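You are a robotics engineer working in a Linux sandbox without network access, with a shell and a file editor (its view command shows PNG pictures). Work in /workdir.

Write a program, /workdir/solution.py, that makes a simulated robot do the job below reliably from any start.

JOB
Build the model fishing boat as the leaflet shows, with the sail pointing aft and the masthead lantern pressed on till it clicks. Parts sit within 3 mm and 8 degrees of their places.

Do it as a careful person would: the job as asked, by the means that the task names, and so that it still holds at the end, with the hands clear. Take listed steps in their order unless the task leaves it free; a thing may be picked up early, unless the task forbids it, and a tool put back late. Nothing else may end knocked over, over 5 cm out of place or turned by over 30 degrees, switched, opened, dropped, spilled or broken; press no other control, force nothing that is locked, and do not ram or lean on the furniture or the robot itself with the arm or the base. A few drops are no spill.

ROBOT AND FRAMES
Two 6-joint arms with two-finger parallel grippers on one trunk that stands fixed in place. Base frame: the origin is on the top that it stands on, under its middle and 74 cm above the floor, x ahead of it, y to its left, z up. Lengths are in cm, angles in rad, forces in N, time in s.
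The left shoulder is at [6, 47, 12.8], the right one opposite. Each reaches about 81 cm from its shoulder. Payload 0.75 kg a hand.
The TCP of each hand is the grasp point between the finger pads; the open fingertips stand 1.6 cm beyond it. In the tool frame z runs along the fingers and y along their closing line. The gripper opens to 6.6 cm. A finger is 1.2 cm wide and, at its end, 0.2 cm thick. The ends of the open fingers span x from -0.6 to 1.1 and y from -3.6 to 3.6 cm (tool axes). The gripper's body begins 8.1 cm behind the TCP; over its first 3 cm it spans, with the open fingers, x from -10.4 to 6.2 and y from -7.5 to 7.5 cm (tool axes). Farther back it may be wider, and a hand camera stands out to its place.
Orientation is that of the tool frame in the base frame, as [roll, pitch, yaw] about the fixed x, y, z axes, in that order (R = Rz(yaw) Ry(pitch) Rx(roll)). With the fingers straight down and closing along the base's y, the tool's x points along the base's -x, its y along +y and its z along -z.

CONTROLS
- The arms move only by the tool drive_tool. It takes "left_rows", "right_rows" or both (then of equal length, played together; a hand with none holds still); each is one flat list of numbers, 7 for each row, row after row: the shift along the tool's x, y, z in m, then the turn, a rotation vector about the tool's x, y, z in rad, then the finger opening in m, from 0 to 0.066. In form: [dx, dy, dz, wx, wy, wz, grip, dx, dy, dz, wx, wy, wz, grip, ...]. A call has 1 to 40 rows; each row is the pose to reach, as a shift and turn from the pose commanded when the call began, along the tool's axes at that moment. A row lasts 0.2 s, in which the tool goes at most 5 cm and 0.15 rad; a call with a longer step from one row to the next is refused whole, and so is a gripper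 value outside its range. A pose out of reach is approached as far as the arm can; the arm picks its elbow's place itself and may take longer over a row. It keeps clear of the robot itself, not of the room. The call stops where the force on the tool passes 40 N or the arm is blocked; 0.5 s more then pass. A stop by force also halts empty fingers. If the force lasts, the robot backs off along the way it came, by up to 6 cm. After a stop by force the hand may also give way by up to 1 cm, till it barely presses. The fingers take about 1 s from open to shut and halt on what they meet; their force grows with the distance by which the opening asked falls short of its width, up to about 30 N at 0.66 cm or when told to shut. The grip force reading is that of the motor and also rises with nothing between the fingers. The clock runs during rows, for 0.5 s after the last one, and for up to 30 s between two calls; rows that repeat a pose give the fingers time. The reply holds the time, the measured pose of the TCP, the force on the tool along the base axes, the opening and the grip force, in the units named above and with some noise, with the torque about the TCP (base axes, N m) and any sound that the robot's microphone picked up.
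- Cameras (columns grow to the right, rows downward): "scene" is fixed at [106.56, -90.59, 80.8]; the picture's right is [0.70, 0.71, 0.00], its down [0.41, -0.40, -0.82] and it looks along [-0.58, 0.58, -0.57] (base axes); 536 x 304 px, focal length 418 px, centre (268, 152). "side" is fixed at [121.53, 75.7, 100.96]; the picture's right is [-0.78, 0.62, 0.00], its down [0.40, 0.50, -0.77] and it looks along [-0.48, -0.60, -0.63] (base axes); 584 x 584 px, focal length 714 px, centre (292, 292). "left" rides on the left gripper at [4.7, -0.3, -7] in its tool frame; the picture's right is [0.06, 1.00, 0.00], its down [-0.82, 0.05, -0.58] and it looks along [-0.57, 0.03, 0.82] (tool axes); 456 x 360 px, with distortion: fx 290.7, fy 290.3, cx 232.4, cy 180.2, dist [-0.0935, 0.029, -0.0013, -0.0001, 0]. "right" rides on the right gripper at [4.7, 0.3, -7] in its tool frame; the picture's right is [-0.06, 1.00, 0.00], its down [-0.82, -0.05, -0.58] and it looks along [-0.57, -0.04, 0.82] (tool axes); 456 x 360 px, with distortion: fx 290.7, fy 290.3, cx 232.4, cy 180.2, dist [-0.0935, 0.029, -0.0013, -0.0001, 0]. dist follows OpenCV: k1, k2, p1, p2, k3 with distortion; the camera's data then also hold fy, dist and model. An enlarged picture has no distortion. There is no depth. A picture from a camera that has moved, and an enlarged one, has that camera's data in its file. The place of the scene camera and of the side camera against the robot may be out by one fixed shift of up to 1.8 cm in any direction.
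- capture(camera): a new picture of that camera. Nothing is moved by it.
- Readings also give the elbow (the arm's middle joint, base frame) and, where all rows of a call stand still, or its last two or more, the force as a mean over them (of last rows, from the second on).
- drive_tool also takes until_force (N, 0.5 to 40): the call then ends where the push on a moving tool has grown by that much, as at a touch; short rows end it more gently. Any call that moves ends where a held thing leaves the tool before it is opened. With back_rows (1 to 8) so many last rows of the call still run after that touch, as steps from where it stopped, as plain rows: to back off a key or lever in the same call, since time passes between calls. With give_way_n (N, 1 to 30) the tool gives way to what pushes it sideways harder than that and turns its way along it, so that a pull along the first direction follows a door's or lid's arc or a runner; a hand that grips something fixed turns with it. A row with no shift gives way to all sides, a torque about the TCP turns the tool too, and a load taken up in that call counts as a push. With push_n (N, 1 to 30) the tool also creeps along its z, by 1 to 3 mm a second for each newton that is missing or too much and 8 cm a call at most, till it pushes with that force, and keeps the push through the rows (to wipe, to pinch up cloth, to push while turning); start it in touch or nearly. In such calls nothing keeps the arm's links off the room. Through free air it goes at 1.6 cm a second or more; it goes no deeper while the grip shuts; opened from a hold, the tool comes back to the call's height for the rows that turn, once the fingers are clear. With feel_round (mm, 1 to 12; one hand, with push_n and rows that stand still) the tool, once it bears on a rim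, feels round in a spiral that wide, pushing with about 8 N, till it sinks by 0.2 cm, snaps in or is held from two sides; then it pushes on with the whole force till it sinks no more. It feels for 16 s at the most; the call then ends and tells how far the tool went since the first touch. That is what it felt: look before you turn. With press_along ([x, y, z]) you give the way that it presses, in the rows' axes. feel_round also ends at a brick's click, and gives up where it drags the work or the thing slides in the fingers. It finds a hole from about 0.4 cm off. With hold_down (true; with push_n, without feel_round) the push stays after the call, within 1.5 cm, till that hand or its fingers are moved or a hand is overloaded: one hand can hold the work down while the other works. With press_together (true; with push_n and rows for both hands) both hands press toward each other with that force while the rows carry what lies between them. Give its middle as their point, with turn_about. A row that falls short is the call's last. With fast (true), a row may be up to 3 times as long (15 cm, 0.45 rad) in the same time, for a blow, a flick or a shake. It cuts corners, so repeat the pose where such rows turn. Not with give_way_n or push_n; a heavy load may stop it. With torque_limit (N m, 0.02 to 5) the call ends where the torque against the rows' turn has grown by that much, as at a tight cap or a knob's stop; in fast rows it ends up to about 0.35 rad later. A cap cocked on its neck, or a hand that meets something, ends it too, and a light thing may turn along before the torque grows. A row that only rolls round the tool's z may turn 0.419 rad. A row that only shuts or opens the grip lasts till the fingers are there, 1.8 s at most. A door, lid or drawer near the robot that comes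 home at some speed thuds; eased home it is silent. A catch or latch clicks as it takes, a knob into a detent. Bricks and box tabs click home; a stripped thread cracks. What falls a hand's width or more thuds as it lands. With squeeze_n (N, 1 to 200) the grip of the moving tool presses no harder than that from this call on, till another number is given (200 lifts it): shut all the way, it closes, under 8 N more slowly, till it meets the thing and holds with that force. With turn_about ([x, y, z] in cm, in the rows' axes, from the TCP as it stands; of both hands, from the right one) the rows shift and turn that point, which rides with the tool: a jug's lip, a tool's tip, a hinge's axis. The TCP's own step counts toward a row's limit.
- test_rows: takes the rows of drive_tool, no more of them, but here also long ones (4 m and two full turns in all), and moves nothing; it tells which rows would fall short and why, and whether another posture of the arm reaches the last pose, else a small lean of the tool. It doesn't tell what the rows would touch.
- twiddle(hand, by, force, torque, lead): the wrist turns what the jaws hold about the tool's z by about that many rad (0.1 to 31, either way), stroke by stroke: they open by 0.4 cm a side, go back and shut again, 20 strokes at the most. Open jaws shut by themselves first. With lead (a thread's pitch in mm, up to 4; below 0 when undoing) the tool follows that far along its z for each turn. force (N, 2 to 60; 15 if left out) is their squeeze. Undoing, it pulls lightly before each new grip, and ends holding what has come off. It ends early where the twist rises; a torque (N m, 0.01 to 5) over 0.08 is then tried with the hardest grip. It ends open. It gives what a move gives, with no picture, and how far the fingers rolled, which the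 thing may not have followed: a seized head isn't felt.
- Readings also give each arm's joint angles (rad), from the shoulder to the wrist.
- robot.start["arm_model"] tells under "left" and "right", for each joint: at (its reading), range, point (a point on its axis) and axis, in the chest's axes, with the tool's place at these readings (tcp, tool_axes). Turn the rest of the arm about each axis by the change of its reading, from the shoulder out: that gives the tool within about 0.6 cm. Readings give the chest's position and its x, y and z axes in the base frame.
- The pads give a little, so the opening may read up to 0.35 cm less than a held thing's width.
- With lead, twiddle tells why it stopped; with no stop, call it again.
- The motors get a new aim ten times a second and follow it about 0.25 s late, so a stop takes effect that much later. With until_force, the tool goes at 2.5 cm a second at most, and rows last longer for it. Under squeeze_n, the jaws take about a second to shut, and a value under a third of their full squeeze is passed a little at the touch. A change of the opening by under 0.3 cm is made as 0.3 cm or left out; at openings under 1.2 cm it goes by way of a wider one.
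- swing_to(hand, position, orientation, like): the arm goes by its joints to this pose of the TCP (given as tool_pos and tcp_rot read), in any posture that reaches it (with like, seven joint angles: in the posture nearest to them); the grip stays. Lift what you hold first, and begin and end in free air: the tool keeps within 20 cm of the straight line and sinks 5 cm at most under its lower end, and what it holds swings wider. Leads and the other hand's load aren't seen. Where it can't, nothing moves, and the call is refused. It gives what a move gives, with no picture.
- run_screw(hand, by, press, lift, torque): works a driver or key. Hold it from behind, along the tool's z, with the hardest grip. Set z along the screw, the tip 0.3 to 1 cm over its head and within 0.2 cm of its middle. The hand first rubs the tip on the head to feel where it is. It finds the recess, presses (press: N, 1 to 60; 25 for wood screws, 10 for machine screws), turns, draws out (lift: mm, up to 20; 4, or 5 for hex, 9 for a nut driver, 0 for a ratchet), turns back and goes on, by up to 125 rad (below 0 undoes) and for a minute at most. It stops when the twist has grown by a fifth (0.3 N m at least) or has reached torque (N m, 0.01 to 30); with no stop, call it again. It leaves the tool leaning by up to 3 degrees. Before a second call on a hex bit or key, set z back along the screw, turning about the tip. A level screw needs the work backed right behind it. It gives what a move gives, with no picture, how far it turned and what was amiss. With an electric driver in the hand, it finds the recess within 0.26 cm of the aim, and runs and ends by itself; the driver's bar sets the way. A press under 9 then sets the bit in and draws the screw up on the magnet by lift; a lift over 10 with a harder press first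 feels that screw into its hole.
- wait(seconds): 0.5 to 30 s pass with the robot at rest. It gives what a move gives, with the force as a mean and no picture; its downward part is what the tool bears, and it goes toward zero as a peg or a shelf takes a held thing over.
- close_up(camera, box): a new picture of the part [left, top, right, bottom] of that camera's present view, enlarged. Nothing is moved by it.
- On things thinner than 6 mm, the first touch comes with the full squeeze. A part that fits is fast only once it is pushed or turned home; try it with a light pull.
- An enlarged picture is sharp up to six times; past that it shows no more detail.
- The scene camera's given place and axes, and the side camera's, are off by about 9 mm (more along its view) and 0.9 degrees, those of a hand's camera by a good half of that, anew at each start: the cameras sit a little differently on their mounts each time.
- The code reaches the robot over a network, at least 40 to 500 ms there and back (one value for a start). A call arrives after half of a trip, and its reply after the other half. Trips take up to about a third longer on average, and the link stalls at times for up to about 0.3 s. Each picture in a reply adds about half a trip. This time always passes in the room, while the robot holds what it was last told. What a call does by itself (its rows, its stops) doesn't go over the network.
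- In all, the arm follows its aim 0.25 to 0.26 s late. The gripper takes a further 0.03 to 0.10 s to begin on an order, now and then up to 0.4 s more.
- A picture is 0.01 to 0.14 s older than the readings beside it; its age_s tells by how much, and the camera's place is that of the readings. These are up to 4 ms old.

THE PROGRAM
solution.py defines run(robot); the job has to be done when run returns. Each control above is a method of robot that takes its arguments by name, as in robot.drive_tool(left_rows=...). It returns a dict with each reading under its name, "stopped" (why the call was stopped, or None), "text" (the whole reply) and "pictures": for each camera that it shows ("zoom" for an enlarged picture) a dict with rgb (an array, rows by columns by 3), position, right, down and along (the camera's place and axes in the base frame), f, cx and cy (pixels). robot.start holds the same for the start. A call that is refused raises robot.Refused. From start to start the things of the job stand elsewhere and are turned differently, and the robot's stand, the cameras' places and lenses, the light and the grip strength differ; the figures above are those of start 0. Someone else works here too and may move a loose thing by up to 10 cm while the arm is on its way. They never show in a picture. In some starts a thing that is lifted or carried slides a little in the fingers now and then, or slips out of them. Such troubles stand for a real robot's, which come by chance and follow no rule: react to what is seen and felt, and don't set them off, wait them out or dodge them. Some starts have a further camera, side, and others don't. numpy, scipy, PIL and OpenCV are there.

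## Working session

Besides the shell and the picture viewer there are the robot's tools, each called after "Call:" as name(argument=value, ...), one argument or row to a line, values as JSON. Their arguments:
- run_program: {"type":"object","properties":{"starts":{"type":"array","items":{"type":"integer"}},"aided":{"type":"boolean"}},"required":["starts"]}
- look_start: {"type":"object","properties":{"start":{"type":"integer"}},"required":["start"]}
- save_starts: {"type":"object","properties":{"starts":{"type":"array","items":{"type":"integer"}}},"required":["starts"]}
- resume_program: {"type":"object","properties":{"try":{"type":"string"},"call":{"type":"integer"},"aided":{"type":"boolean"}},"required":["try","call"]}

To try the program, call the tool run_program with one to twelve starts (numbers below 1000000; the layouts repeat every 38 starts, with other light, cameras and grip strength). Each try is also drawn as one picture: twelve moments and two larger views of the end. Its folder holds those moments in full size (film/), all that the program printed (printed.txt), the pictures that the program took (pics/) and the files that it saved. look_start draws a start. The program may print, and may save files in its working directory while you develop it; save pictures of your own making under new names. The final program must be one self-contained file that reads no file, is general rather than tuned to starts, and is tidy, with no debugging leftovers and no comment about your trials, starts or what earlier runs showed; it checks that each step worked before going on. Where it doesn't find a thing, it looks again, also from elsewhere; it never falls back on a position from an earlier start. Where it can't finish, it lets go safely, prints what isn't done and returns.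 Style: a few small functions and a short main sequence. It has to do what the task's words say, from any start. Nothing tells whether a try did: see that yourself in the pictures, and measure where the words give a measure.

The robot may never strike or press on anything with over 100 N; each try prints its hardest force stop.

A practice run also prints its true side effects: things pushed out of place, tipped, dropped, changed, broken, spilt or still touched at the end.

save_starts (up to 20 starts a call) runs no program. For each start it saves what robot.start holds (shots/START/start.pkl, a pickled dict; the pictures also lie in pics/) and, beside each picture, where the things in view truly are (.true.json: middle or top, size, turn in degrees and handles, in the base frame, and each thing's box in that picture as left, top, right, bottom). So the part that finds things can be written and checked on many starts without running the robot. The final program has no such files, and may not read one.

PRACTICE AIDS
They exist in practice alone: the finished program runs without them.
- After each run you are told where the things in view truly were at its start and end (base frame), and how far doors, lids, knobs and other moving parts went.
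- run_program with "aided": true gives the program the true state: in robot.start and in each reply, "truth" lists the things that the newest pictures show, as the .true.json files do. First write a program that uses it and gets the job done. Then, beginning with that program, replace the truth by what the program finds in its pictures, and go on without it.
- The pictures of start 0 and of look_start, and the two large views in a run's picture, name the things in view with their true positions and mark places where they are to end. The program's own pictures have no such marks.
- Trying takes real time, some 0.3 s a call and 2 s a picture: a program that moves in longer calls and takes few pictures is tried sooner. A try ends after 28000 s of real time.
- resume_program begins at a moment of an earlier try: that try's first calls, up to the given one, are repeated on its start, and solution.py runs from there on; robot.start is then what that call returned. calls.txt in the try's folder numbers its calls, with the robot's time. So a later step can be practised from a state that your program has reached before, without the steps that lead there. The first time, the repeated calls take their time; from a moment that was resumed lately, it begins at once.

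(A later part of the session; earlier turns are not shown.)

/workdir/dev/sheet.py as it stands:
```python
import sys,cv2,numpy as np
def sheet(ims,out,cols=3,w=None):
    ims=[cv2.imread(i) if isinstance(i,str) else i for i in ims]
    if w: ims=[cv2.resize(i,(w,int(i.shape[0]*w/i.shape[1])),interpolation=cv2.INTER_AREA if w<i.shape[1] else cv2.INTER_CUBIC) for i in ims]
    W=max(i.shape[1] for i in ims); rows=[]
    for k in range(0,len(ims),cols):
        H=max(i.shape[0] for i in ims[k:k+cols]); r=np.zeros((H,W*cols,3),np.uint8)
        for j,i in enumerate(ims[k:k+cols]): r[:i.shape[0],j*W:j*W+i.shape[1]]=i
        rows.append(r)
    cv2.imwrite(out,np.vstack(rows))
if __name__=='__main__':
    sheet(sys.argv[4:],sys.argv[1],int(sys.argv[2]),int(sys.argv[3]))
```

Call:
run_program(
  starts=[30408,41056,52083,63104,74126,85147],
)

```text
start 30408: the program ran to its end; ended at 969 s after 592 calls; force stops 0; side effects: none; picture: runs/031_start30408/film.png
truly, at the start (base frame, cm): model boat hull middle [49.0, -5.0, 6.2], turned 90.0 degrees; cabin block middle [46.9, -38.5, 1.7], turned 96.0 degrees; wheelhouse block middle [46.0, -29.5, 1.9], turned 96.0 degrees; wheelhouse roof middle [55.4, -37.7, 1.7], turned 96.0 degrees; boat funnel middle [54.0, -28.8, 3.1], turned 96.0 degrees; red side lantern middle [63.5, -38.9, 1.4], turned 96.0 degrees; green side lantern middle [63.0, -33.4, 1.4], turned 96.0 degrees; model lifebuoy middle [62.4, -27.4, 1.0], turned 96.0 degrees; foremast middle [43.5, 21.0, 6.5], turned 90.0 degrees; mizzen sail middle [43.5, 29.5, 6.0], turned 90.0 degrees; hatch cover middle [52.0, 21.5, 1.4], turned 90.0 degrees; model capstan middle [52.0, 31.0, 1.8], turned 90.0 degrees; lookout barrel middle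 [60.5, 21.5, 1.2], turned 90.0 degrees; masthead lantern middle [60.5, 31.0, 1.6], turned 90.0 degrees; boat leaflet middle [20.9, -9.1, 13.3], turned 102.0 degrees; teal parts tray middle [52.0, 26.0, 1.2], turned 90.0 degrees
truly, at the end (base frame, cm): model boat hull middle [34.6, 6.8, 6.2], turned 104.0 degrees; cabin block middle [35.7, 2.4, 7.4], turned 104.0 degrees; wheelhouse block middle [35.7, 2.4, 10.0], turned 104.0 degrees; wheelhouse roof middle [35.7, 2.4, 12.6], turned 104.0 degrees; boat funnel middle [37.0, -2.8, 8.8], turned -179.0 degrees; red side lantern middle [33.5, 4.0, 13.5], turned 147.0 degrees; green side lantern middle [36.8, 4.8, 13.5], turned 119.0 degrees; model lifebuoy middle [36.0, 0.9, 13.1], turned 130.0 degrees; foremast middle [32.8, 14.0, 12.2], turned 81.0 degrees; mizzen sail middle [38.5, -8.6, 11.7], turned 104.0 degrees; hatch cover middle [34.0, 9.2, 7.2], turned 104.0 degrees; model capstan middle [31.7, 18.0, 7.5], turned 45.0 degrees; lookout barrel middle [32.8, 14.0, 14.9], turned 63.0 degrees; masthead lantern middle [32.8, 14.0, 18.4], turned 55.0 degrees; teal parts tray middle [54.5, -33.7, 0.6], turned 96.0 degrees; teal parts tray middle [51.9, 26.0, 1.2], turned 90.0 degrees
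The boat is built.

start 41056: the program ran to its end; ended at 971 s after 565 calls; force stops 0; side effects: none; picture: runs/031_start41056/film.png
truly, at the start (base frame, cm): model boat hull middle [49.0, -5.0, 6.2], turned 90.0 degrees; cabin block middle [43.2, -36.8, 1.7], turned 88.0 degrees; wheelhouse block middle [43.6, -27.8, 1.9], turned 88.0 degrees; wheelhouse roof middle [51.7, -37.2, 1.7], turned 88.0 degrees; boat funnel middle [51.6, -28.1, 3.1], turned 88.0 degrees; red side lantern middle [59.6, -39.5, 1.4], turned 88.0 degrees; green side lantern middle [59.8, -34.0, 1.4], turned 88.0 degrees; model lifebuoy middle [60.1, -28.0, 1.0], turned 88.0 degrees; foremast middle [43.5, 21.0, 6.5], turned 90.0 degrees; mizzen sail middle [43.5, 29.5, 6.0], turned 90.0 degrees; hatch cover middle [52.0, 21.5, 1.4], turned 90.0 degrees; model capstan middle [52.0, 31.0, 1.8], turned 90.0 degrees; lookout barrel middle [60.5, 21.5, 1.2], turned 90.0 degrees; masthead lantern middle [60.5, 31.0, 1.6], turned 90.0 degrees; boat leaflet middle [19.1, -12.1, 13.3], turned 81.0 degrees; teal parts tray middle [51.4, -33.1, 0.6], turned 88.0 degrees
truly, at the end (base frame, cm): model boat hull middle [39.2, 1.2, 6.2], turned 83.0 degrees; cabin block middle [38.7, -3.3, 7.4], turned 83.0 degrees; wheelhouse block middle [38.7, -3.3, 10.0], turned 83.0 degrees; wheelhouse roof middle [38.6, -3.3, 12.6], turned 83.0 degrees; boat funnel middle [38.0, -8.7, 8.8], turned 154.0 degrees; red side lantern middle [37.2, -1.0, 13.5], turned 138.0 degrees; green side lantern middle [40.6, -1.4, 13.5], turned 105.0 degrees; model lifebuoy middle [38.4, -4.8, 13.1], turned 119.0 degrees; foremast middle [40.1, 8.5, 12.2], turned 79.0 degrees; mizzen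 sail middle [37.2, -14.6, 11.7], turned 83.0 degrees; hatch cover middle [39.6, 3.5, 7.2], turned 83.0 degrees; model capstan middle [40.7, 12.6, 7.5], turned 19.0 degrees; lookout barrel middle [40.1, 8.5, 14.9], turned 70.0 degrees; masthead lantern middle [40.1, 8.5, 18.4], turned 63.0 degrees; teal parts tray middle [51.4, -33.1, 0.6], turned 88.0 degrees; teal parts tray middle [52.0, 26.0, 1.2], turned 90.0 degrees
The boat is built.

start 52083: the program ran to its end; ended at 836 s after 623 calls; force stops 0; side effects: none; picture: runs/031_start52083/film.png
truly, at the start (base frame, cm): model boat hull middle [51.8, -10.9, 6.2], turned -162.0 degrees; cabin block middle [47.4, -40.7, 1.7], turned 99.0 degrees; wheelhouse block middle [46.1, -31.8, 1.9], turned 99.0 degrees; wheelhouse roof middle [55.8, -39.4, 1.7], turned 99.0 degrees; boat funnel middle [54.0, -30.6, 3.1], turned 99.0 degrees; red side lantern middle [64.0, -40.2, 1.4], turned 99.0 degrees; green side lantern middle [63.2, -34.8, 1.4], turned 99.0 degrees; model lifebuoy middle [62.3, -28.8, 1.0], turned 99.0 degrees; foremast middle [45.5, 24.8, 6.5], turned 86.0 degrees; mizzen sail middle [46.1, 33.3, 6.0], turned 86.0 degrees; hatch cover middle [54.0, 24.8, 1.4], turned 86.0 degrees; model capstan middle [54.6, 34.3, 1.8], turned 86.0 degrees; lookout barrel middle [62.5, 24.3, 1.2], turned 86.0 degrees; masthead lantern middle [63.1, 33.7, 1.6], turned 86.0 degrees; boat leaflet middle [18.7, -6.2, 13.3], turned 90.0 degrees; teal parts tray middle [54.7, -35.5, 0.6], turned 99.0 degrees
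truly, at the end (base frame, cm): model boat hull middle [38.2, 4.9, 6.2], turned 82.0 degrees; cabin block middle [37.6, 0.5, 7.4], turned 82.0 degrees; wheelhouse block middle [37.6, 0.5, 10.0], turned 82.0 degrees; wheelhouse roof middle [37.6, 0.4, 12.6], turned 82.0 degrees; boat funnel middle [36.9, -4.9, 8.8], turned 155.0 degrees; red side lantern middle [36.2, 2.8, 13.5], turned 147.0 degrees; green side lantern middle [39.6, 2.3, 13.5], turned 116.0 degrees; model lifebuoy middle [37.4, -1.1, 13.1], turned 141.0 degrees; foremast middle [39.2, 12.3, 12.2], turned 72.0 degrees; mizzen sail middle [36.0, -10.8, 11.7], turned 82.0 degrees; hatch cover middle [38.5, 7.3, 7.2], turned 82.0 degrees; model capstan middle [39.8, 16.3, 7.5], turned 11.0 degrees; lookout barrel middle [39.2, 12.3, 14.9], turned 73.0 degrees; masthead lantern middle [39.2, 12.3, 18.4], turned 68.0 degrees; teal parts tray middle [54.7, -35.5, 0.6], turned 99.0 degrees; teal parts tray middle [54.3, 29.2, 1.2], turned 87.0 degrees
The boat is built.

start 63104: the program ran to its end; ended at 938 s after 636 calls; force stops 0; side effects: none; picture: runs/031_start63104/film.png
truly, at the start (base frame, cm): model boat hull middle [49.0, -5.0, 6.2], turned 90.0 degrees; cabin block middle [47.5, -42.8, 1.7], turned 105.0 degrees; wheelhouse block middle [45.2, -34.1, 1.9], turned 105.0 degrees; wheelhouse roof middle [55.7, -40.7, 1.7], turned 105.0 degrees; boat funnel middle [53.0, -32.1, 3.1], turned 105.0 degrees; red side lantern middle [64.0, -40.6, 1.4], turned 105.0 degrees; green side lantern middle [62.6, -35.2, 1.4], turned 105.0 degrees; model lifebuoy middle [61.1, -29.4, 1.0], turned 105.0 degrees; foremast middle [43.6, 24.6, 6.5], turned 89.0 degrees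; mizzen sail middle [43.8, 33.1, 6.0], turned 89.0 degrees; hatch cover middle [52.1, 25.0, 1.4], turned 89.0 degrees; model capstan middle [52.3, 34.5, 1.8], turned 89.0 degrees; lookout barrel middle [60.6, 24.9, 1.2], turned 89.0 degrees; masthead lantern middle [60.8, 34.4, 1.6], turned 89.0 degrees; boat leaflet middle [20.1, -2.7, 13.3], turned 95.0 degrees; teal parts tray middle [52.2, 29.5, 1.2], turned 89.0 degrees
truly, at the end (base frame, cm): model boat hull middle [43.1, 3.2, 6.2], turned 73.0 degrees; cabin block middle [41.8, -1.1, 7.4], turned -108.0 degrees; wheelhouse block middle [41.7, -1.1, 10.0], turned 72.0 degrees; wheelhouse roof middle [41.7, -1.1, 12.6], turned 73.0 degrees; boat funnel middle [40.1, -6.2, 8.8], turned 154.0 degrees; red side lantern middle [40.7, 1.4, 13.5], turned 160.0 degrees; green side lantern middle [43.9, 0.3, 13.5], turned 109.0 degrees; model lifebuoy middle [41.2, -2.6, 13.1], turned 141.0 degrees; foremast middle [45.3, 10.3, 12.2], turned 80.0 degrees; mizzen sail middle [38.3, -11.9, 11.7], turned 73.0 degrees; hatch cover middle [43.8, 5.5, 7.2], turned 73.0 degrees; model capstan middle [46.5, 14.1, 7.5], turned 50.0 degrees; lookout barrel middle [45.2, 10.3, 14.9], turned 46.0 degrees; masthead lantern middle [45.3, 10.3, 18.4], turned 57.0 degrees; teal parts tray middle [54.2, -36.9, 0.6], turned 105.0 degrees; teal parts tray middle [52.2, 29.5, 1.2], turned 89.0 degrees
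Trouble: the roof is not seen where it should be
The boat is built.

start 74126: the program ran to its end; ended at 854 s after 584 calls; force stops 0; side effects: none; picture: runs/031_start74126/film.png
truly, at the start (base frame, cm): model boat hull middle [49.0, -5.0, 6.2], turned 90.0 degrees; cabin block middle [47.7, -38.4, 1.7], turned 94.0 degrees; wheelhouse block middle [47.2, -29.4, 1.9], turned 94.0 degrees; wheelhouse roof middle [56.2, -37.9, 1.7], turned 94.0 degrees; boat funnel middle [55.2, -28.9, 3.1], turned 94.0 degrees; red side lantern middle [64.3, -39.4, 1.4], turned 94.0 degrees; green side lantern middle [64.0, -33.9, 1.4], turned 94.0 degrees; model lifebuoy middle [63.6, -27.9, 1.0], turned 94.0 degrees; foremast middle [43.5, 21.0, 6.5], turned 90.0 degrees; mizzen sail middle [43.5, 29.5, 6.0], turned 90.0 degrees; hatch cover middle [52.0, 21.5, 1.4], turned 90.0 degrees; model capstan middle [52.0, 31.0, 1.8], turned 90.0 degrees; lookout barrel middle [60.5, 21.5, 1.2], turned 90.0 degrees; masthead lantern middle [60.5, 31.0, 1.6], turned 90.0 degrees; boat leaflet middle [20.2, -1.5, 13.3], turned 92.0 degrees; teal parts tray middle [52.0, 26.0, 1.2], turned 90.0 degrees
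truly, at the end (base frame, cm): model boat hull middle [37.8, 0.9, 6.2], turned 92.0 degrees; cabin block middle [38.0, -3.5, 7.4], turned 92.0 degrees; wheelhouse block middle [38.0, -3.5, 10.0], turned 92.0 degrees; wheelhouse roof middle [37.9, -3.6, 12.6], turned 92.0 degrees; boat funnel middle [38.2, -9.0, 8.8], turned 171.0 degrees; red side lantern middle [36.2, -1.6, 13.5], turned 142.0 degrees; green side lantern middle [39.5, -1.5, 13.5], turned 109.0 degrees; model lifebuoy middle [38.0, -5.1, 13.1], turned 133.0 degrees; foremast middle [37.5, 8.3, 12.2], turned 89.0 degrees; mizzen sail middle [38.5, -14.9, 11.7], turned 92.0 degrees; hatch cover middle [37.7, 3.4, 7.2], turned 92.0 degrees; model capstan middle [37.3, 12.4, 7.5], turned 32.0 degrees; lookout barrel middle [37.5, 8.3, 14.9], turned 66.0 degrees; masthead lantern middle [37.5, 8.3, 18.4], turned 68.0 degrees; teal parts tray middle [55.5, -33.9, 0.6], turned 94.0 degrees; teal parts tray middle [52.0, 26.0, 1.2], turned 90.0 degrees
The boat is built.

start 85147: the program ran to its end; ended at 829 s after 601 calls; force stops 0; side effects: none; picture: runs/031_start85147/film.png
truly, at the start (base frame, cm): model boat hull middle [49.0, -5.0, 6.2], turned 90.0 degrees; cabin block middle [44.8, -42.5, 1.7], turned 100.0 degrees; wheelhouse block middle [43.3, -33.7, 1.9], turned 100.0 degrees; wheelhouse roof middle [53.2, -41.1, 1.7], turned 100.0 degrees; boat funnel middle [51.2, -32.3, 3.1], turned 100.0 degrees; red side lantern middle [61.4, -41.6, 1.4], turned 100.0 degrees; green side lantern middle [60.5, -36.2, 1.4], turned 100.0 degrees; model lifebuoy middle [59.4, -30.3, 1.0], turned 100.0 degrees; foremast middle [46.7, 22.6, 6.5], turned 87.0 degrees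; mizzen sail middle [47.2, 31.1, 6.0], turned 87.0 degrees; hatch cover middle [55.3, 22.7, 1.4], turned 87.0 degrees; model capstan middle [55.8, 32.1, 1.8], turned 87.0 degrees; lookout barrel middle [63.8, 22.2, 1.2], turned 87.0 degrees; masthead lantern middle [64.3, 31.7, 1.6], turned 87.0 degrees; boat leaflet middle [20.7, -12.4, 13.3], turned 88.0 degrees; teal parts tray middle [55.5, 27.1, 1.2], turned 87.0 degrees
truly, at the end (base frame, cm): model boat hull middle [43.3, 1.5, 6.2], turned 70.0 degrees; cabin block middle [41.7, -2.8, 7.4], turned 70.0 degrees; wheelhouse block middle [41.7, -2.8, 10.0], turned 70.0 degrees; wheelhouse roof middle [41.7, -2.8, 12.6], turned 69.0 degrees; boat funnel middle [39.9, -7.8, 8.8], turned 141.0 degrees; red side lantern middle [40.9, -0.2, 13.5], turned 147.0 degrees; green side lantern middle [44.1, -1.4, 13.5], turned 90.0 degrees; model lifebuoy middle [41.2, -4.2, 13.1], turned 127.0 degrees; foremast middle [45.9, 8.4, 12.2], turned 101.0 degrees; mizzen sail middle [37.9, -13.4, 11.7], turned 70.0 degrees; hatch cover middle [44.1, 3.7, 7.2], turned 70.0 degrees; model capstan middle [47.2, 12.3, 7.5], turned 42.0 degrees; lookout barrel middle [45.8, 8.5, 14.9], turned 74.0 degrees; masthead lantern middle [45.9, 8.4, 18.4], turned 67.0 degrees; teal parts tray middle [52.0, -37.2, 0.6], turned 100.0 degrees; teal parts tray middle [55.4, 27.2, 1.2], turned 87.0 degrees
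Trouble: the hull is not seen where it should be
The boat is built.
```

```bash
cd /workdir && ls runs/031_start63104/pics | grep png | tail -6; ls runs/031_start74126/pics | grep png | tail -4; python dev/sheet.py tmp/a.jpg 4 480 $(ls runs/031_start63104/pics/*.png | tail -4) $(ls runs/031_start74126/pics/*.png | tail -4); grep -E "CHECKPOINT|DONE" runs/030_start203/notes.txt | cut -c1-50 | head -20
```

```text
669_zoom.png
670_zoom.png
672_zoom.png
673_zoom.png
674_zoom.png
675_zoom.png
621_zoom.png
622_zoom.png
623_zoom.png
624_zoom.png
[23 65 11] CHECKPOINT cabin
[106 262 29] DONE cabin [-.04 .04 .02 .14 .28]
[106 262 29] CHECKPOINT wheelhouse
[140 315 33] DONE wheelhouse [-.04 .03 .01 -.06 .2
[140 315 33] CHECKPOINT roof
[175 379 37] DONE roof [.00 .06 .03 .20 -.08]
[175 379 37] CHECKPOINT red lantern
[208 442 42] DONE red lantern [-.05 -.02 -.03 -.32
[208 442 42] CHECKPOINT green lantern
[247 518 48] DONE green lantern [.03 .01 -.02 -.43
[247 518 48] CHECKPOINT lifebuoy
[280 581 54] DONE lifebuoy [.00 -.03 -.02 .13 .15]
[280 581 54] CHECKPOINT funnel
[313 642 59] DONE funnel [-.00 -.01 .01 -.10 .11]
[313 642 59] CHECKPOINT sail
[354 740 65] DONE sail [.11 -.02 .06 -.40 -2.68]
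[354 740 65] CHECKPOINT hatch cover
[402 846 74] DONE hatch cover [.00 -.02 .00 -.37 .
[402 846 74] CHECKPOINT capstan
[437 909 79] DONE capstan [-.01 .03 -.03 -.16 -.43
```

View /workdir/tmp/a.jpg

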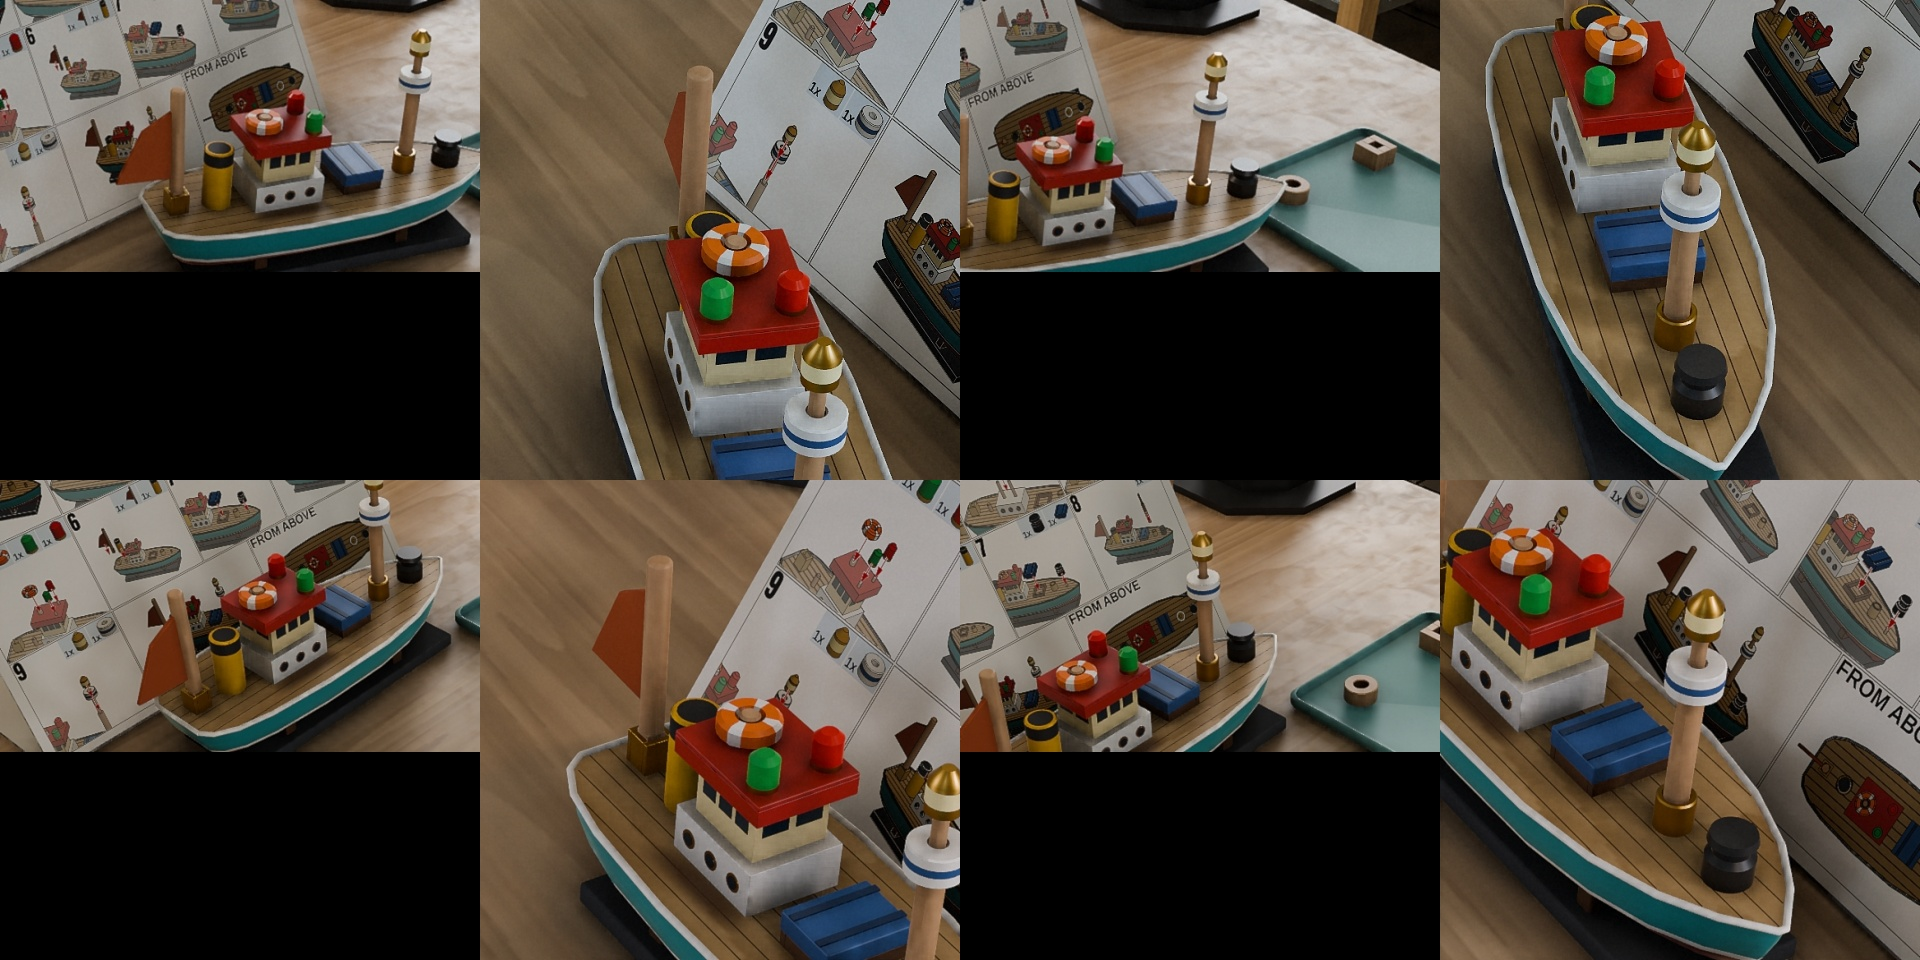

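View /workdir/runs/031_start63104/film.png

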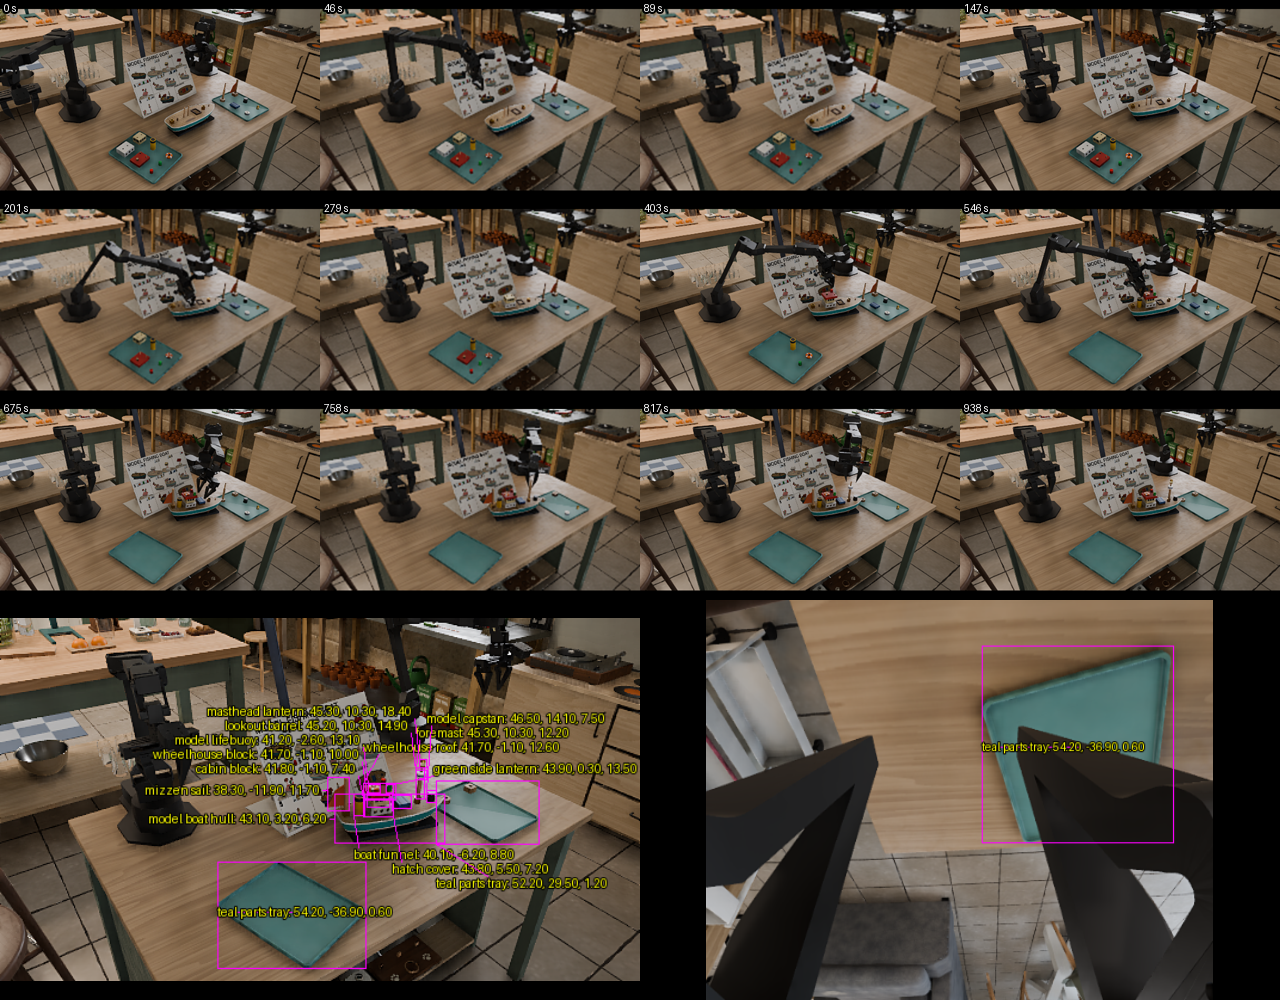

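```bash
cd /workdir && ls runs/031_start63104 runs/031_start63104/film; ls runs/031_start63104/pics | tail -4; tail -3 runs/031_start63104/calls.txt | cut -c1-200; grep -l "masthead" -r runs/031_start63104 --include=*.json --include=*.txt | head
```

```text
runs/031_start63104:
calls.txt
film
film.png
pics
printed.txt
solution.py

runs/031_start63104/film:
00_0s.png
01_46s.png
02_89s.png
03_147s.png
04_201s.png
05_279s.png
06_403s.png
07_546s.png
08_675s.png
09_758s.png
10_817s.png
11_938s.png
674_zoom.json
674_zoom.png
675_zoom.json
675_zoom.png
634 937.1 s close_up
635 937.5 s close_up
636 937.9 s close_up
```

```bash
cd /workdir && cat > dev/ends.py <<'EOF'
import sys,numpy as np
N='cabin wheelhouse roof funnel red green buoy foremast sail hatch capstan barrel masthead'.split()
S=np.array([(-4.5,0),(-4.5,0),(-4.5,0),(-9.9,0),(-2.4,1.7),(-2.4,-1.7),(-6,0),(7.4,0),(-15.8,0),(2.4,0),(11.5,0),(7.4,0),(7.4,0)])
for l in sys.stdin:
    s,x,y,yaw,*v=map(float,l.split()); p=(np.reshape(v,(13,2))-(x,y))@[1,1j]*np.exp(-1j*np.radians(yaw)); e=abs(p-S@[1,1j])
    print(int(s),'worst %.1f mm (%s)'%(10*e.max(),N[e.argmax()]))
EOF
python dev/ends.py <<'EOF'
30408 34.6 6.8 104 35.7 2.4 35.7 2.4 35.7 2.4 37.0 -2.8 33.5 4.0 36.8 4.8 36.0 .9 32.8 14.0 38.5 -8.6 34.0 9.2 31.7 18.0 32.8 14.0 32.8 14.0
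41056 39.2 1.2 83 38.7 -3.3 38.7 -3.3 38.6 -3.3 38.0 -8.7 37.2 -1.0 40.6 -1.4 38.4 -4.8 40.1 8.5 37.2 -14.6 39.6 3.5 40.7 12.6 40.1 8.5 40.1 8.5
52083 38.2 4.9 82 37.6 .5 37.6 .5 37.6 .4 36.9 -4.9 36.2 2.8 39.6 2.3 37.4 -1.1 39.2 12.3 36.0 -10.8 38.5 7.3 39.8 16.3 39.2 12.3 39.2 12.3
63104 43.1 3.2 73 41.8 -1.1 41.7 -1.1 41.7 -1.1 40.1 -6.2 40.7 1.4 43.9 .3 41.2 -2.6 45.3 10.3 38.3 -11.9 43.8 5.5 46.5 14.1 45.2 10.3 45.3 10.3
74126 37.8 .9 92 38.0 -3.5 38.0 -3.5 37.9 -3.6 38.2 -9.0 36.2 -1.6 39.5 -1.5 38.0 -5.1 37.5 8.3 38.5 -14.9 37.7 3.4 37.3 12.4 37.5 8.3 37.5 8.3
85147 43.3 1.5 70 41.7 -2.8 41.7 -2.8 41.7 -2.8 39.9 -7.8 40.9 -.2 44.1 -1.4 41.2 -4.2 45.9 8.4 37.9 -13.4 44.1 3.7 47.2 12.3 45.8 8.5 45.9 8.4
EOF
python -c "
for l,b in zip((28,29,31,35,3,4,6,7,10,14,18,20,21,22,25,0,1,5,9,17,33,2,11,12,13,15,19,30,32,34,36,37),range(110000,990000,27001)): print(b+(l-b)%38,end=' ')"
```

```text
30408 worst 1.3 mm (capstan)
41056 worst 1.4 mm (sail)
52083 worst 0.8 mm (foremast)
63104 worst 1.8 mm (sail)
74126 worst 1.5 mm (sail)
85147 worst 0.9 mm (cabin)
110000 137019 164039 191023 218009 245028 272010 299029 326012 353034 380018 407038 434019 461038 488021 515052 542033 569017 596039 623027 650023 677048 704037 731056 758037 785057 812041 839032 866052 893034 920054 947035 
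```

Call:
run_program(
  starts=[110000,137019,164039,191023,218009,245028,272010],
)

```text
start 110000: the program ran to its end; ended at 924 s after 634 calls; force stops 0; side effects: none; picture: runs/032_start110000/film.png
truly, at the start (base frame, cm): model boat hull middle [50.5, -6.9, 6.2], turned -174.0 degrees; cabin block middle [43.9, -38.7, 1.7], turned 92.0 degrees; wheelhouse block middle [43.5, -29.7, 1.9], turned 92.0 degrees; wheelhouse roof middle [52.4, -38.3, 1.7], turned 92.0 degrees; boat funnel middle [51.5, -29.3, 3.1], turned 92.0 degrees; red side lantern middle [60.4, -40.0, 1.4], turned 92.0 degrees; green side lantern middle [60.2, -34.5, 1.4], turned 92.0 degrees; model lifebuoy middle [60.0, -28.5, 1.0], turned 92.0 degrees; foremast middle [45.7, 23.6, 6.5], turned 87.0 degrees; mizzen sail middle [46.2, 32.1, 6.0], turned 87.0 degrees; hatch cover middle [54.2, 23.6, 1.4], turned 87.0 degrees; model capstan middle [54.7, 33.1, 1.8], turned 87.0 degrees; lookout barrel middle [62.7, 23.1, 1.2], turned 87.0 degrees; masthead lantern middle [63.2, 32.6, 1.6], turned 87.0 degrees; boat leaflet middle [18.6, -4.8, 13.3], turned 87.0 degrees; teal parts tray middle [54.4, 28.1, 1.2], turned 87.0 degrees
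truly, at the end (base frame, cm): model boat hull middle [38.7, 3.3, 6.2], turned 74.0 degrees; cabin block middle [37.4, -1.0, 7.4], turned 73.0 degrees; wheelhouse block middle [37.4, -1.0, 10.0], turned 73.0 degrees; wheelhouse roof middle [37.3, -1.0, 12.6], turned 74.0 degrees; boat funnel middle [35.9, -6.2, 8.8], turned 140.0 degrees; red side lantern middle [36.3, 1.5, 13.5], turned 136.0 degrees; green side lantern middle [39.5, 0.5, 13.5], turned 100.0 degrees; model lifebuoy middle [36.9, -2.4, 13.1], turned 126.0 degrees; foremast middle [40.8, 10.4, 12.2], turned 74.0 degrees; mizzen sail middle [34.2, -11.9, 11.7], turned 74.0 degrees; hatch cover middle [39.4, 5.6, 7.2], turned 73.0 degrees; model capstan middle [41.9, 14.4, 7.5], turned 39.0 degrees; lookout barrel middle [40.8, 10.4, 14.9], turned 69.0 degrees; masthead lantern middle [40.8, 10.4, 18.4], turned 78.0 degrees; teal parts tray middle [51.7, -34.3, 0.6], turned 92.0 degrees; teal parts tray middle [54.4, 28.1, 1.2], turned 87.0 degrees
The boat is built.

start 137019: the program ran to its end; ended at 950 s after 719 calls; force stops 1, the hardest at 40 N; side effects: none; picture: runs/032_start137019/film.png
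truly, at the start (base frame, cm): model boat hull middle [49.0, -5.0, 6.2], turned 90.0 degrees; cabin block middle [47.3, -39.9, 1.7], turned 91.0 degrees; wheelhouse block middle [47.2, -30.9, 1.9], turned 91.0 degrees; wheelhouse roof middle [55.8, -39.8, 1.7], turned 91.0 degrees; boat funnel middle [55.2, -30.8, 3.1], turned 91.0 degrees; red side lantern middle [63.8, -41.7, 1.4], turned 91.0 degrees; green side lantern middle [63.8, -36.2, 1.4], turned 91.0 degrees; model lifebuoy middle [63.7, -30.2, 1.0], turned 91.0 degrees; foremast middle [43.8, 22.0, 6.5], turned 88.0 degrees; mizzen sail middle [44.1, 30.5, 6.0], turned 88.0 degrees; hatch cover middle [52.3, 22.2, 1.4], turned 88.0 degrees; model capstan middle [52.7, 31.7, 1.8], turned 88.0 degrees; lookout barrel middle [60.8, 21.8, 1.2], turned 88.0 degrees; masthead lantern middle [61.2, 31.3, 1.6], turned 88.0 degrees; boat leaflet middle [18.3, -12.7, 13.3], turned 82.0 degrees; teal parts tray middle [52.5, 26.7, 1.2], turned 88.0 degrees
truly, at the end (base frame, cm): model boat hull middle [40.9, 1.4, 6.2], turned 72.0 degrees; cabin block middle [39.5, -2.8, 7.4], turned 72.0 degrees; wheelhouse block middle [39.5, -2.9, 10.0], turned 72.0 degrees; wheelhouse roof middle [39.5, -2.9, 12.6], turned 72.0 degrees; boat funnel middle [37.8, -8.0, 8.8], turned 145.0 degrees; red side lantern middle [38.5, -0.3, 13.5], turned 148.0 degrees; green side lantern middle [41.7, -1.4, 13.5], turned 100.0 degrees; model lifebuoy middle [39.0, -4.3, 13.1], turned 123.0 degrees; foremast middle [43.2, 8.5, 12.2], turned 77.0 degrees; mizzen sail middle [36.0, -13.7, 11.7], turned 72.0 degrees; hatch cover middle [41.6, 3.7, 7.2], turned 72.0 degrees; model capstan middle [44.4, 12.3, 7.5], turned -35.0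 degrees; lookout barrel middle [43.1, 8.5, 14.9], turned 62.0 degrees; masthead lantern middle [43.2, 8.5, 18.4], turned 55.0 degrees; teal parts tray middle [55.2, -35.8, 0.6], turned 91.0 degrees; teal parts tray middle [52.4, 26.7, 1.2], turned 88.0 degrees
Trouble: the capstan is not seen where it should be
Trouble: the force on the tool passed its limit at 40 N (the readings are from after the stop)
The boat is built.

start 164039: the program ran to its end; ended at 1161 s after 664 calls; force stops 0; side effects: none; picture: runs/032_start164039/film.png
truly, at the start (base frame, cm): model boat hull middle [50.1, -11.5, 6.2], turned -172.0 degrees; cabin block middle [47.2, -43.2, 1.7], turned 100.0 degrees; wheelhouse block middle [45.5, -34.4, 1.9], turned 100.0 degrees; wheelhouse roof middle [55.5, -41.7, 1.7], turned 100.0 degrees; boat funnel middle [53.4, -32.9, 3.1], turned 100.0 degrees; red side lantern middle [63.7, -42.2, 1.4], turned 100.0 degrees; green side lantern middle [62.7, -36.8, 1.4], turned 100.0 degrees; model lifebuoy middle [61.6, -30.9, 1.0], turned 100.0 degrees; foremast middle [45.6, 22.0, 6.5], turned 89.0 degrees; mizzen sail middle [45.8, 30.5, 6.0], turned 89.0 degrees; hatch cover middle [54.1, 22.3, 1.4], turned 89.0 degrees; model capstan middle [54.3, 31.8, 1.8], turned 89.0 degrees; lookout barrel middle [62.6, 22.2, 1.2], turned 89.0 degrees; masthead lantern middle [62.8, 31.7, 1.6], turned 89.0 degrees; boat leaflet middle [19.7, -4.3, 13.3], turned 89.0 degrees; teal parts tray middle [54.2, 26.8, 1.2], turned 89.0 degrees
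truly, at the end (base frame, cm): model boat hull middle [40.8, 0.1, 6.2], turned 70.0 degrees; cabin block middle [39.3, -4.1, 7.4], turned -110.0 degrees; wheelhouse block middle [39.3, -4.1, 10.0], turned -110.0 degrees; wheelhouse roof middle [39.3, -4.2, 12.6], turned 68.0 degrees; boat funnel middle [37.5, -9.2, 8.8], turned 162.0 degrees; red side lantern middle [38.5, -1.6, 13.5], turned 157.0 degrees; green side lantern middle [41.6, -2.9, 13.5], turned 109.0 degrees; model lifebuoy middle [38.7, -5.6, 13.1], turned 132.0 degrees; foremast middle [43.4, 7.0, 12.2], turned 78.0 degrees; mizzen sail middle [35.4, -14.8, 11.7], turned 70.0 degrees; hatch cover middle [41.7, 2.3, 7.2], turned 70.0 degrees; model capstan middle [44.7, 10.9, 7.5], turned 42.0 degrees; lookout barrel middle [43.3, 7.0, 14.9], turned 60.0 degrees; masthead lantern middle [43.4, 7.0, 18.4], turned 61.0 degrees; teal parts tray middle [54.3, -37.8, 0.6], turned 100.0 degrees; teal parts tray middle [54.2, 26.9, 1.2], turned 89.0 degrees
Trouble: the hatch cover is not seen where it should be
The boat is built.

start 191023: the program ran to its end; ended at 804 s after 561 calls; force stops 0; side effects: none; picture: runs/032_start191023/film.png
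truly, at the start (base frame, cm): model boat hull middle [50.9, -3.7, 6.2], turned 12.0 degrees; cabin block middle [45.7, -31.7, 1.7], turned 88.0 degrees; wheelhouse block middle [46.0, -22.7, 1.9], turned 88.0 degrees; wheelhouse roof middle [54.2, -32.0, 1.7], turned 88.0 degrees; boat funnel middle [54.0, -23.0, 3.1], turned 88.0 degrees; red side lantern middle [62.1, -34.3, 1.4], turned 88.0 degrees; green side lantern middle [62.3, -28.8, 1.4], turned 88.0 degrees; model lifebuoy middle [62.5, -22.8, 1.0], turned 88.0 degrees; foremast middle [45.2, 26.5, 6.5], turned 95.0 degrees; mizzen sail middle [44.5, 35.0, 6.0], turned 95.0 degrees; hatch cover middle [53.6, 27.7, 1.4], turned 95.0 degrees; model capstan middle [52.8, 37.2, 1.8], turned 95.0 degrees; lookout barrel middle [62.1, 28.4, 1.2], turned 95.0 degrees; masthead lantern middle [61.3, 37.8, 1.6], turned 95.0 degrees; boat leaflet middle [21.1, -5.3, 13.3], turned 94.0 degrees; teal parts tray middle [53.2, 32.2, 1.2], turned 95.0 degrees
truly, at the end (base frame, cm): model boat hull middle [42.2, 4.0, 6.2], turned 70.0 degrees; cabin block middle [40.7, -0.2, 7.4], turned 70.0 degrees; wheelhouse block middle [40.7, -0.2, 10.0], turned 70.0 degrees; wheelhouse roof middle [40.7, -0.3, 12.6], turned 69.0 degrees; boat funnel middle [38.8, -5.3, 8.8], turned 134.0 degrees; red side lantern middle [39.8, 2.3, 13.5], turned 128.0 degrees; green side lantern middle [43.0, 1.1, 13.5], turned 89.0 degrees; model lifebuoy middle [40.2, -1.7, 13.1], turned 121.0 degrees; foremast middle [44.8, 10.9, 12.2], turned 83.0 degrees; mizzen sail middle [36.7, -10.9, 11.7], turned 70.0 degrees; hatch cover middle [43.1, 6.2, 7.2], turned 69.0 degrees; model capstan middle [46.2, 14.8, 7.5], turned 42.0 degrees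; lookout barrel middle [44.8, 10.9, 14.9], turned 68.0 degrees; masthead lantern middle [44.8, 10.9, 18.4], turned 68.0 degrees; teal parts tray middle [53.2, 32.2, 1.2], turned 95.0 degrees; teal parts tray middle [53.8, -28.0, 0.6], turned 88.0 degrees
The boat is built.

start 218009: the program ran to its end; ended at 792 s after 596 calls; force stops 0; side effects: none; picture: runs/032_start218009/film.png
truly, at the start (base frame, cm): model boat hull middle [49.0, -5.0, 6.2], turned 90.0 degrees; cabin block middle [44.2, -37.8, 1.7], turned 77.0 degrees; wheelhouse block middle [46.2, -29.0, 1.9], turned 77.0 degrees; wheelhouse roof middle [52.5, -39.7, 1.7], turned 77.0 degrees; boat funnel middle [54.0, -30.8, 3.1], turned 77.0 degrees; red side lantern middle [59.9, -43.4, 1.4], turned 77.0 degrees; green side lantern middle [61.1, -38.0, 1.4], turned 77.0 degrees; model lifebuoy middle [62.4, -32.2, 1.0], turned 77.0 degrees; foremast middle [44.9, 23.5, 6.5], turned 86.0 degrees; mizzen sail middle [45.5, 32.0, 6.0], turned 86.0 degrees; hatch cover middle [53.4, 23.3, 1.4], turned 86.0 degrees; model capstan middle [54.1, 32.8, 1.8], turned 86.0 degrees; lookout barrel middle [61.9, 22.7, 1.2], turned 86.0 degrees; masthead lantern middle [62.6, 32.2, 1.6], turned 86.0 degrees; boat leaflet middle [20.8, -14.3, 13.3], turned 86.0 degrees; teal parts tray middle [53.7, 27.8, 1.2], turned 86.0 degrees
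truly, at the end (base frame, cm): model boat hull middle [42.6, 3.1, 6.2], turned 72.0 degrees; cabin block middle [41.3, -1.2, 7.4], turned 73.0 degrees; wheelhouse block middle [41.3, -1.1, 10.0], turned 72.0 degrees; wheelhouse roof middle [41.3, -1.2, 12.6], turned 74.0 degrees; boat funnel middle [39.6, -6.3, 8.8], turned 124.0 degrees; red side lantern middle [40.2, 1.3, 13.5], turned 136.0 degrees; green side lantern middle [43.5, 0.3, 13.5], turned 77.0 degrees; model lifebuoy middle [40.8, -2.7, 13.1], turned 104.0 degrees; foremast middle [44.9, 10.1, 12.2], turned 72.0 degrees; mizzen sail middle [37.8, -12.0, 11.7], turned 72.0 degrees; hatch cover middle [43.4, 5.4, 7.2], turned 73.0 degrees; model capstan middle [46.1, 14.1, 7.5], turned 61.0 degrees; lookout barrel middle [44.9, 10.2, 14.9], turned 64.0 degrees; masthead lantern middle [44.9, 10.1, 18.4], turned 56.0 degrees; teal parts tray middle [52.9, -35.7, 0.6], turned 77.0 degrees; teal parts tray middle [53.6, 27.9, 1.2], turned 86.0 degrees
The boat is built.

start 245028: the program ran to its end; ended at 847 s after 625 calls; force stops 0; side effects: none; picture: runs/032_start245028/film.png
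truly, at the start (base frame, cm): model boat hull middle [44.0, 0.0, 6.2], turned 90.0 degrees; cabin block middle [41.8, -34.6, 1.7], turned 95.0 degrees; wheelhouse block middle [41.0, -25.7, 1.9], turned 95.0 degrees; wheelhouse roof middle [50.2, -33.9, 1.7], turned 95.0 degrees; boat funnel middle [48.9, -25.0, 3.1], turned 95.0 degrees; red side lantern middle [58.4, -35.1, 1.4], turned 95.0 degrees; green side lantern middle [57.9, -29.7, 1.4], turned 95.0 degrees; model lifebuoy middle [57.3, -23.7, 1.0], turned 95.0 degrees; foremast middle [39.1, 26.3, 6.5], turned 90.0 degrees; mizzen sail middle [39.0, 34.8, 6.0], turned 90.0 degrees; hatch cover middle [47.6, 26.8, 1.4], turned 90.0 degrees; model capstan middle [47.5, 36.3, 1.8], turned 90.0 degrees; lookout barrel middle [56.1, 26.9, 1.2], turned 90.0 degrees; masthead lantern middle [56.0, 36.4, 1.6], turned 90.0 degrees; boat leaflet middle [21.6, -9.9, 13.3], turned 82.0 degrees; teal parts tray middle [49.4, -29.9, 0.6], turned 95.0 degrees
truly, at the end (base frame, cm): model boat hull middle [41.5, 5.7, 6.2], turned 79.0 degrees; cabin block middle [40.6, 1.3, 7.4], turned 79.0 degrees; wheelhouse block middle [40.6, 1.3, 10.0], turned 79.0 degrees; wheelhouse roof middle [40.6, 1.2, 12.6], turned 78.0 degrees; boat funnel middle [39.6, -4.0, 8.8], turned 151.0 degrees; red side lantern middle [39.4, 3.6, 13.5], turned 119.0 degrees; green side lantern middle [42.7, 2.9, 13.5], turned 87.0 degrees; model lifebuoy middle [40.3, -0.2, 13.1], turned 125.0 degrees; foremast middle [42.9, 12.9, 12.2], turned 71.0 degrees; mizzen sail middle [38.4, -9.9, 11.7], turned 79.0 degrees; hatch cover middle [42.0, 8.0, 7.2], turned 79.0 degrees; model capstan middle [43.7, 17.0, 7.5], turned 48.0 degrees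; lookout barrel middle [42.9, 12.9, 14.9], turned 69.0 degrees; masthead lantern middle [42.9, 12.9, 18.4], turned 79.0 degrees; teal parts tray middle [47.4, 31.3, 1.2], turned 90.0 degrees; teal parts tray middle [49.4, -29.9, 0.6], turned 95.0 degrees
Trouble: the cabin is not seen where it should be
Trouble: the hatch cover is not seen where it should be
The boat is built.

start 272010: the program ran to its end; ended at 894 s after 677 calls; force stops 0; side effects: none; picture: runs/032_start272010/film.png
truly, at the start (base frame, cm): model boat hull middle [51.6, -6.3, 6.2], turned 165.0 degrees; cabin block middle [43.0, -33.2, 1.7], turned 89.0 degrees; wheelhouse block middle [43.2, -24.2, 1.9], turned 89.0 degrees; wheelhouse roof middle [51.5, -33.3, 1.7], turned 89.0 degrees; boat funnel middle [51.2, -24.3, 3.1], turned 89.0 degrees; red side lantern middle [59.5, -35.4, 1.4], turned 89.0 degrees; green side lantern middle [59.6, -29.9, 1.4], turned 89.0 degrees; model lifebuoy middle [59.7, -23.9, 1.0], turned 89.0 degrees; foremast middle [43.7, 29.4, 6.5], turned 87.0 degrees; mizzen sail middle [44.1, 37.9, 6.0], turned 87.0 degrees; hatch cover middle [52.2, 29.4, 1.4], turned 87.0 degrees; model capstan middle [52.7, 38.9, 1.8], turned 87.0 degrees; lookout barrel middle [60.7, 29.0, 1.2], turned 87.0 degrees; masthead lantern middle [61.2, 38.5, 1.6], turned 87.0 degrees; boat leaflet middle [20.9, -7.0, 13.3], turned 86.0 degrees; teal parts tray middle [51.1, -29.3, 0.6], turned 89.0 degrees
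truly, at the end (base frame, cm): model boat hull middle [39.6, 6.9, 6.2], turned 85.0 degrees; cabin block middle [39.2, 2.4, 7.4], turned 85.0 degrees; wheelhouse block middle [39.2, 2.4, 10.0], turned 85.0 degrees; wheelhouse roof middle [39.1, 2.4, 12.6], turned 85.0 degrees; boat funnel middle [38.7, -3.0, 8.8], turned 156.0 degrees; red side lantern middle [37.6, 4.6, 13.5], turned 136.0 degrees; green side lantern middle [41.0, 4.3, 13.5], turned 97.0 degrees; model lifebuoy middle [39.0, 0.8, 13.1], turned 114.0 degrees; foremast middle [40.2, 14.2, 12.2], turned 68.0 degrees; mizzen sail middle [38.2, -8.9, 11.7], turned 85.0 degrees; hatch cover middle [39.7, 9.3, 7.2], turned 85.0 degrees; model capstan middle [40.5, 18.4, 7.5], turned 8.0 degrees; lookout barrel middle [40.1, 14.3, 14.9], turned 66.0 degrees; masthead lantern middle [40.1, 14.2, 18.4], turned 57.0 degrees; teal parts tray middle [52.3, 33.9, 1.2], turned 87.0 degrees; teal parts tray middle [51.1, -29.3, 0.6], turned 89.0 degrees
Trouble: the cabin is not seen where it should be
The boat is built.
```

```bash
cd /workdir; for d in runs/03[12]*; do echo -n "$d: "; grep swing_to $d/calls.txt | tail -n +3 | cut -d' ' -f1 | tr '\n' ' '; echo; done; sed -n '640,719p' runs/032_start137019/calls.txt | awk '{printf "%s:%s:%s ", $1,$2,substr($4,1,3)}'; head -3 runs/032_start137019/calls.txt; cat runs/032_start137019/pics/$(ls runs/032_start137019/pics | grep json | tail -1); ls runs/032_start137019/pics | grep png | tail -50 | tr '\n' ' '
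```

```text
runs/031_start30408: 
runs/031_start41056: 
runs/031_start52083: 
runs/031_start63104: 146 149 
runs/031_start74126: 
runs/031_start85147: 45 50 
runs/032_start110000: 
runs/032_start137019: 423 427 697 701 
runs/032_start164039: 398 403 
runs/032_start191023: 
runs/032_start218009: 
runs/032_start245028: 74 77 436 439 
runs/032_start272010: 104 107 
640:856.7:clo 641:856.9:clo 642:858.9:dri 643:861.3:dri 644:862.5:dri 645:863.8:dri 646:865.0:dri 647:866.8:dri 648:868.2:dri 649:869.7:dri 650:871.1:dri 651:872.7:dri 652:874.1:dri 653:875.6:dri 654:877.1:dri 655:878.5:dri 656:879.9:dri 657:881.4:dri 658:882.8:dri 659:884.2:dri 660:885.6:dri 661:887.1:dri 662:888.5:dri 663:890.7:dri 664:893.5:dri 665:894.5:dri 666:894.6:cap 667:894.8:clo 668:895.0:clo 669:897.4:dri 670:897.5:cap 671:897.7:clo 672:897.9:clo 673:900.0:dri 674:902.4:dri 675:903.6:dri 676:904.9:dri 677:906.1:dri 678:907.9:dri 679:909.3:dri 680:910.7:dri 681:912.1:dri 682:913.6:dri 683:915.0:dri 684:916.4:dri 685:917.8:dri 686:919.2:dri 687:920.7:dri 688:922.1:dri 689:923.5:dri 690:925.0:dri 691:926.4:dri 692:927.8:dri 693:929.2:dri 694:931.0:dri 695:932.0:dri 696:933.1:dri 697:933.9:swi 698:935.0:dri 699:936.0:dri 700:943.6:dri 701:944.5:swi 702:944.6:clo 703:944.8:clo 704:945.5:clo 705:945.7:clo 706:945.9:clo 707:946.1:clo 708:946.2:clo 709:946.4:clo 710:947.7:clo 711:947.9:clo 712:948.1:clo 713:948.2:clo 714:948.4:clo 715:948.6:clo 716:948.9:clo 717:949.1:clo 718:949.3:clo 719:949.5:clo 1 1.5 s swing_to
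2 3.7 s swing_to
3 3.8 s capture
{"position": [122.41, -102.93, 109.09], "right": [0.7007, 0.7134, 0.0], "down": [0.4515, -0.4435, -0.7743], "along": [-0.5524, 0.5425, -0.6329], "f": 3838.2, "cx": -303.7, "cy": 551.0, "age_s": 0.063}596_left.png 604_left.png 607_left.png 608_zoom.png 609_zoom.png 611_left.png 612_zoom.png 613_zoom.png 616_left.png 617_zoom.png 618_zoom.png 620_left.png 621_zoom.png 622_zoom.png 640_left.png 641_zoom.png 642_zoom.png 644_left.png 645_zoom.png 646_zoom.png 673_left.png 674_zoom.png 675_zoom.png 677_left.png 678_zoom.png 679_zoom.png 705_left.png 706_zoom.png 707_zoom.png 709_left.png 710_zoom.png 711_zoom.png 742_zoom.png 743_zoom.png 744_zoom.png 745_zoom.png 746_zoom.png 747_zoom.png 748_zoom.png 749_zoom.png 750_zoom.png 751_zoom.png 752_zoom.png 753_zoom.png 754_zoom.png 755_zoom.png 756_zoom.png 757_zoom.png 758_zoom.png 759_zoom.png 
```

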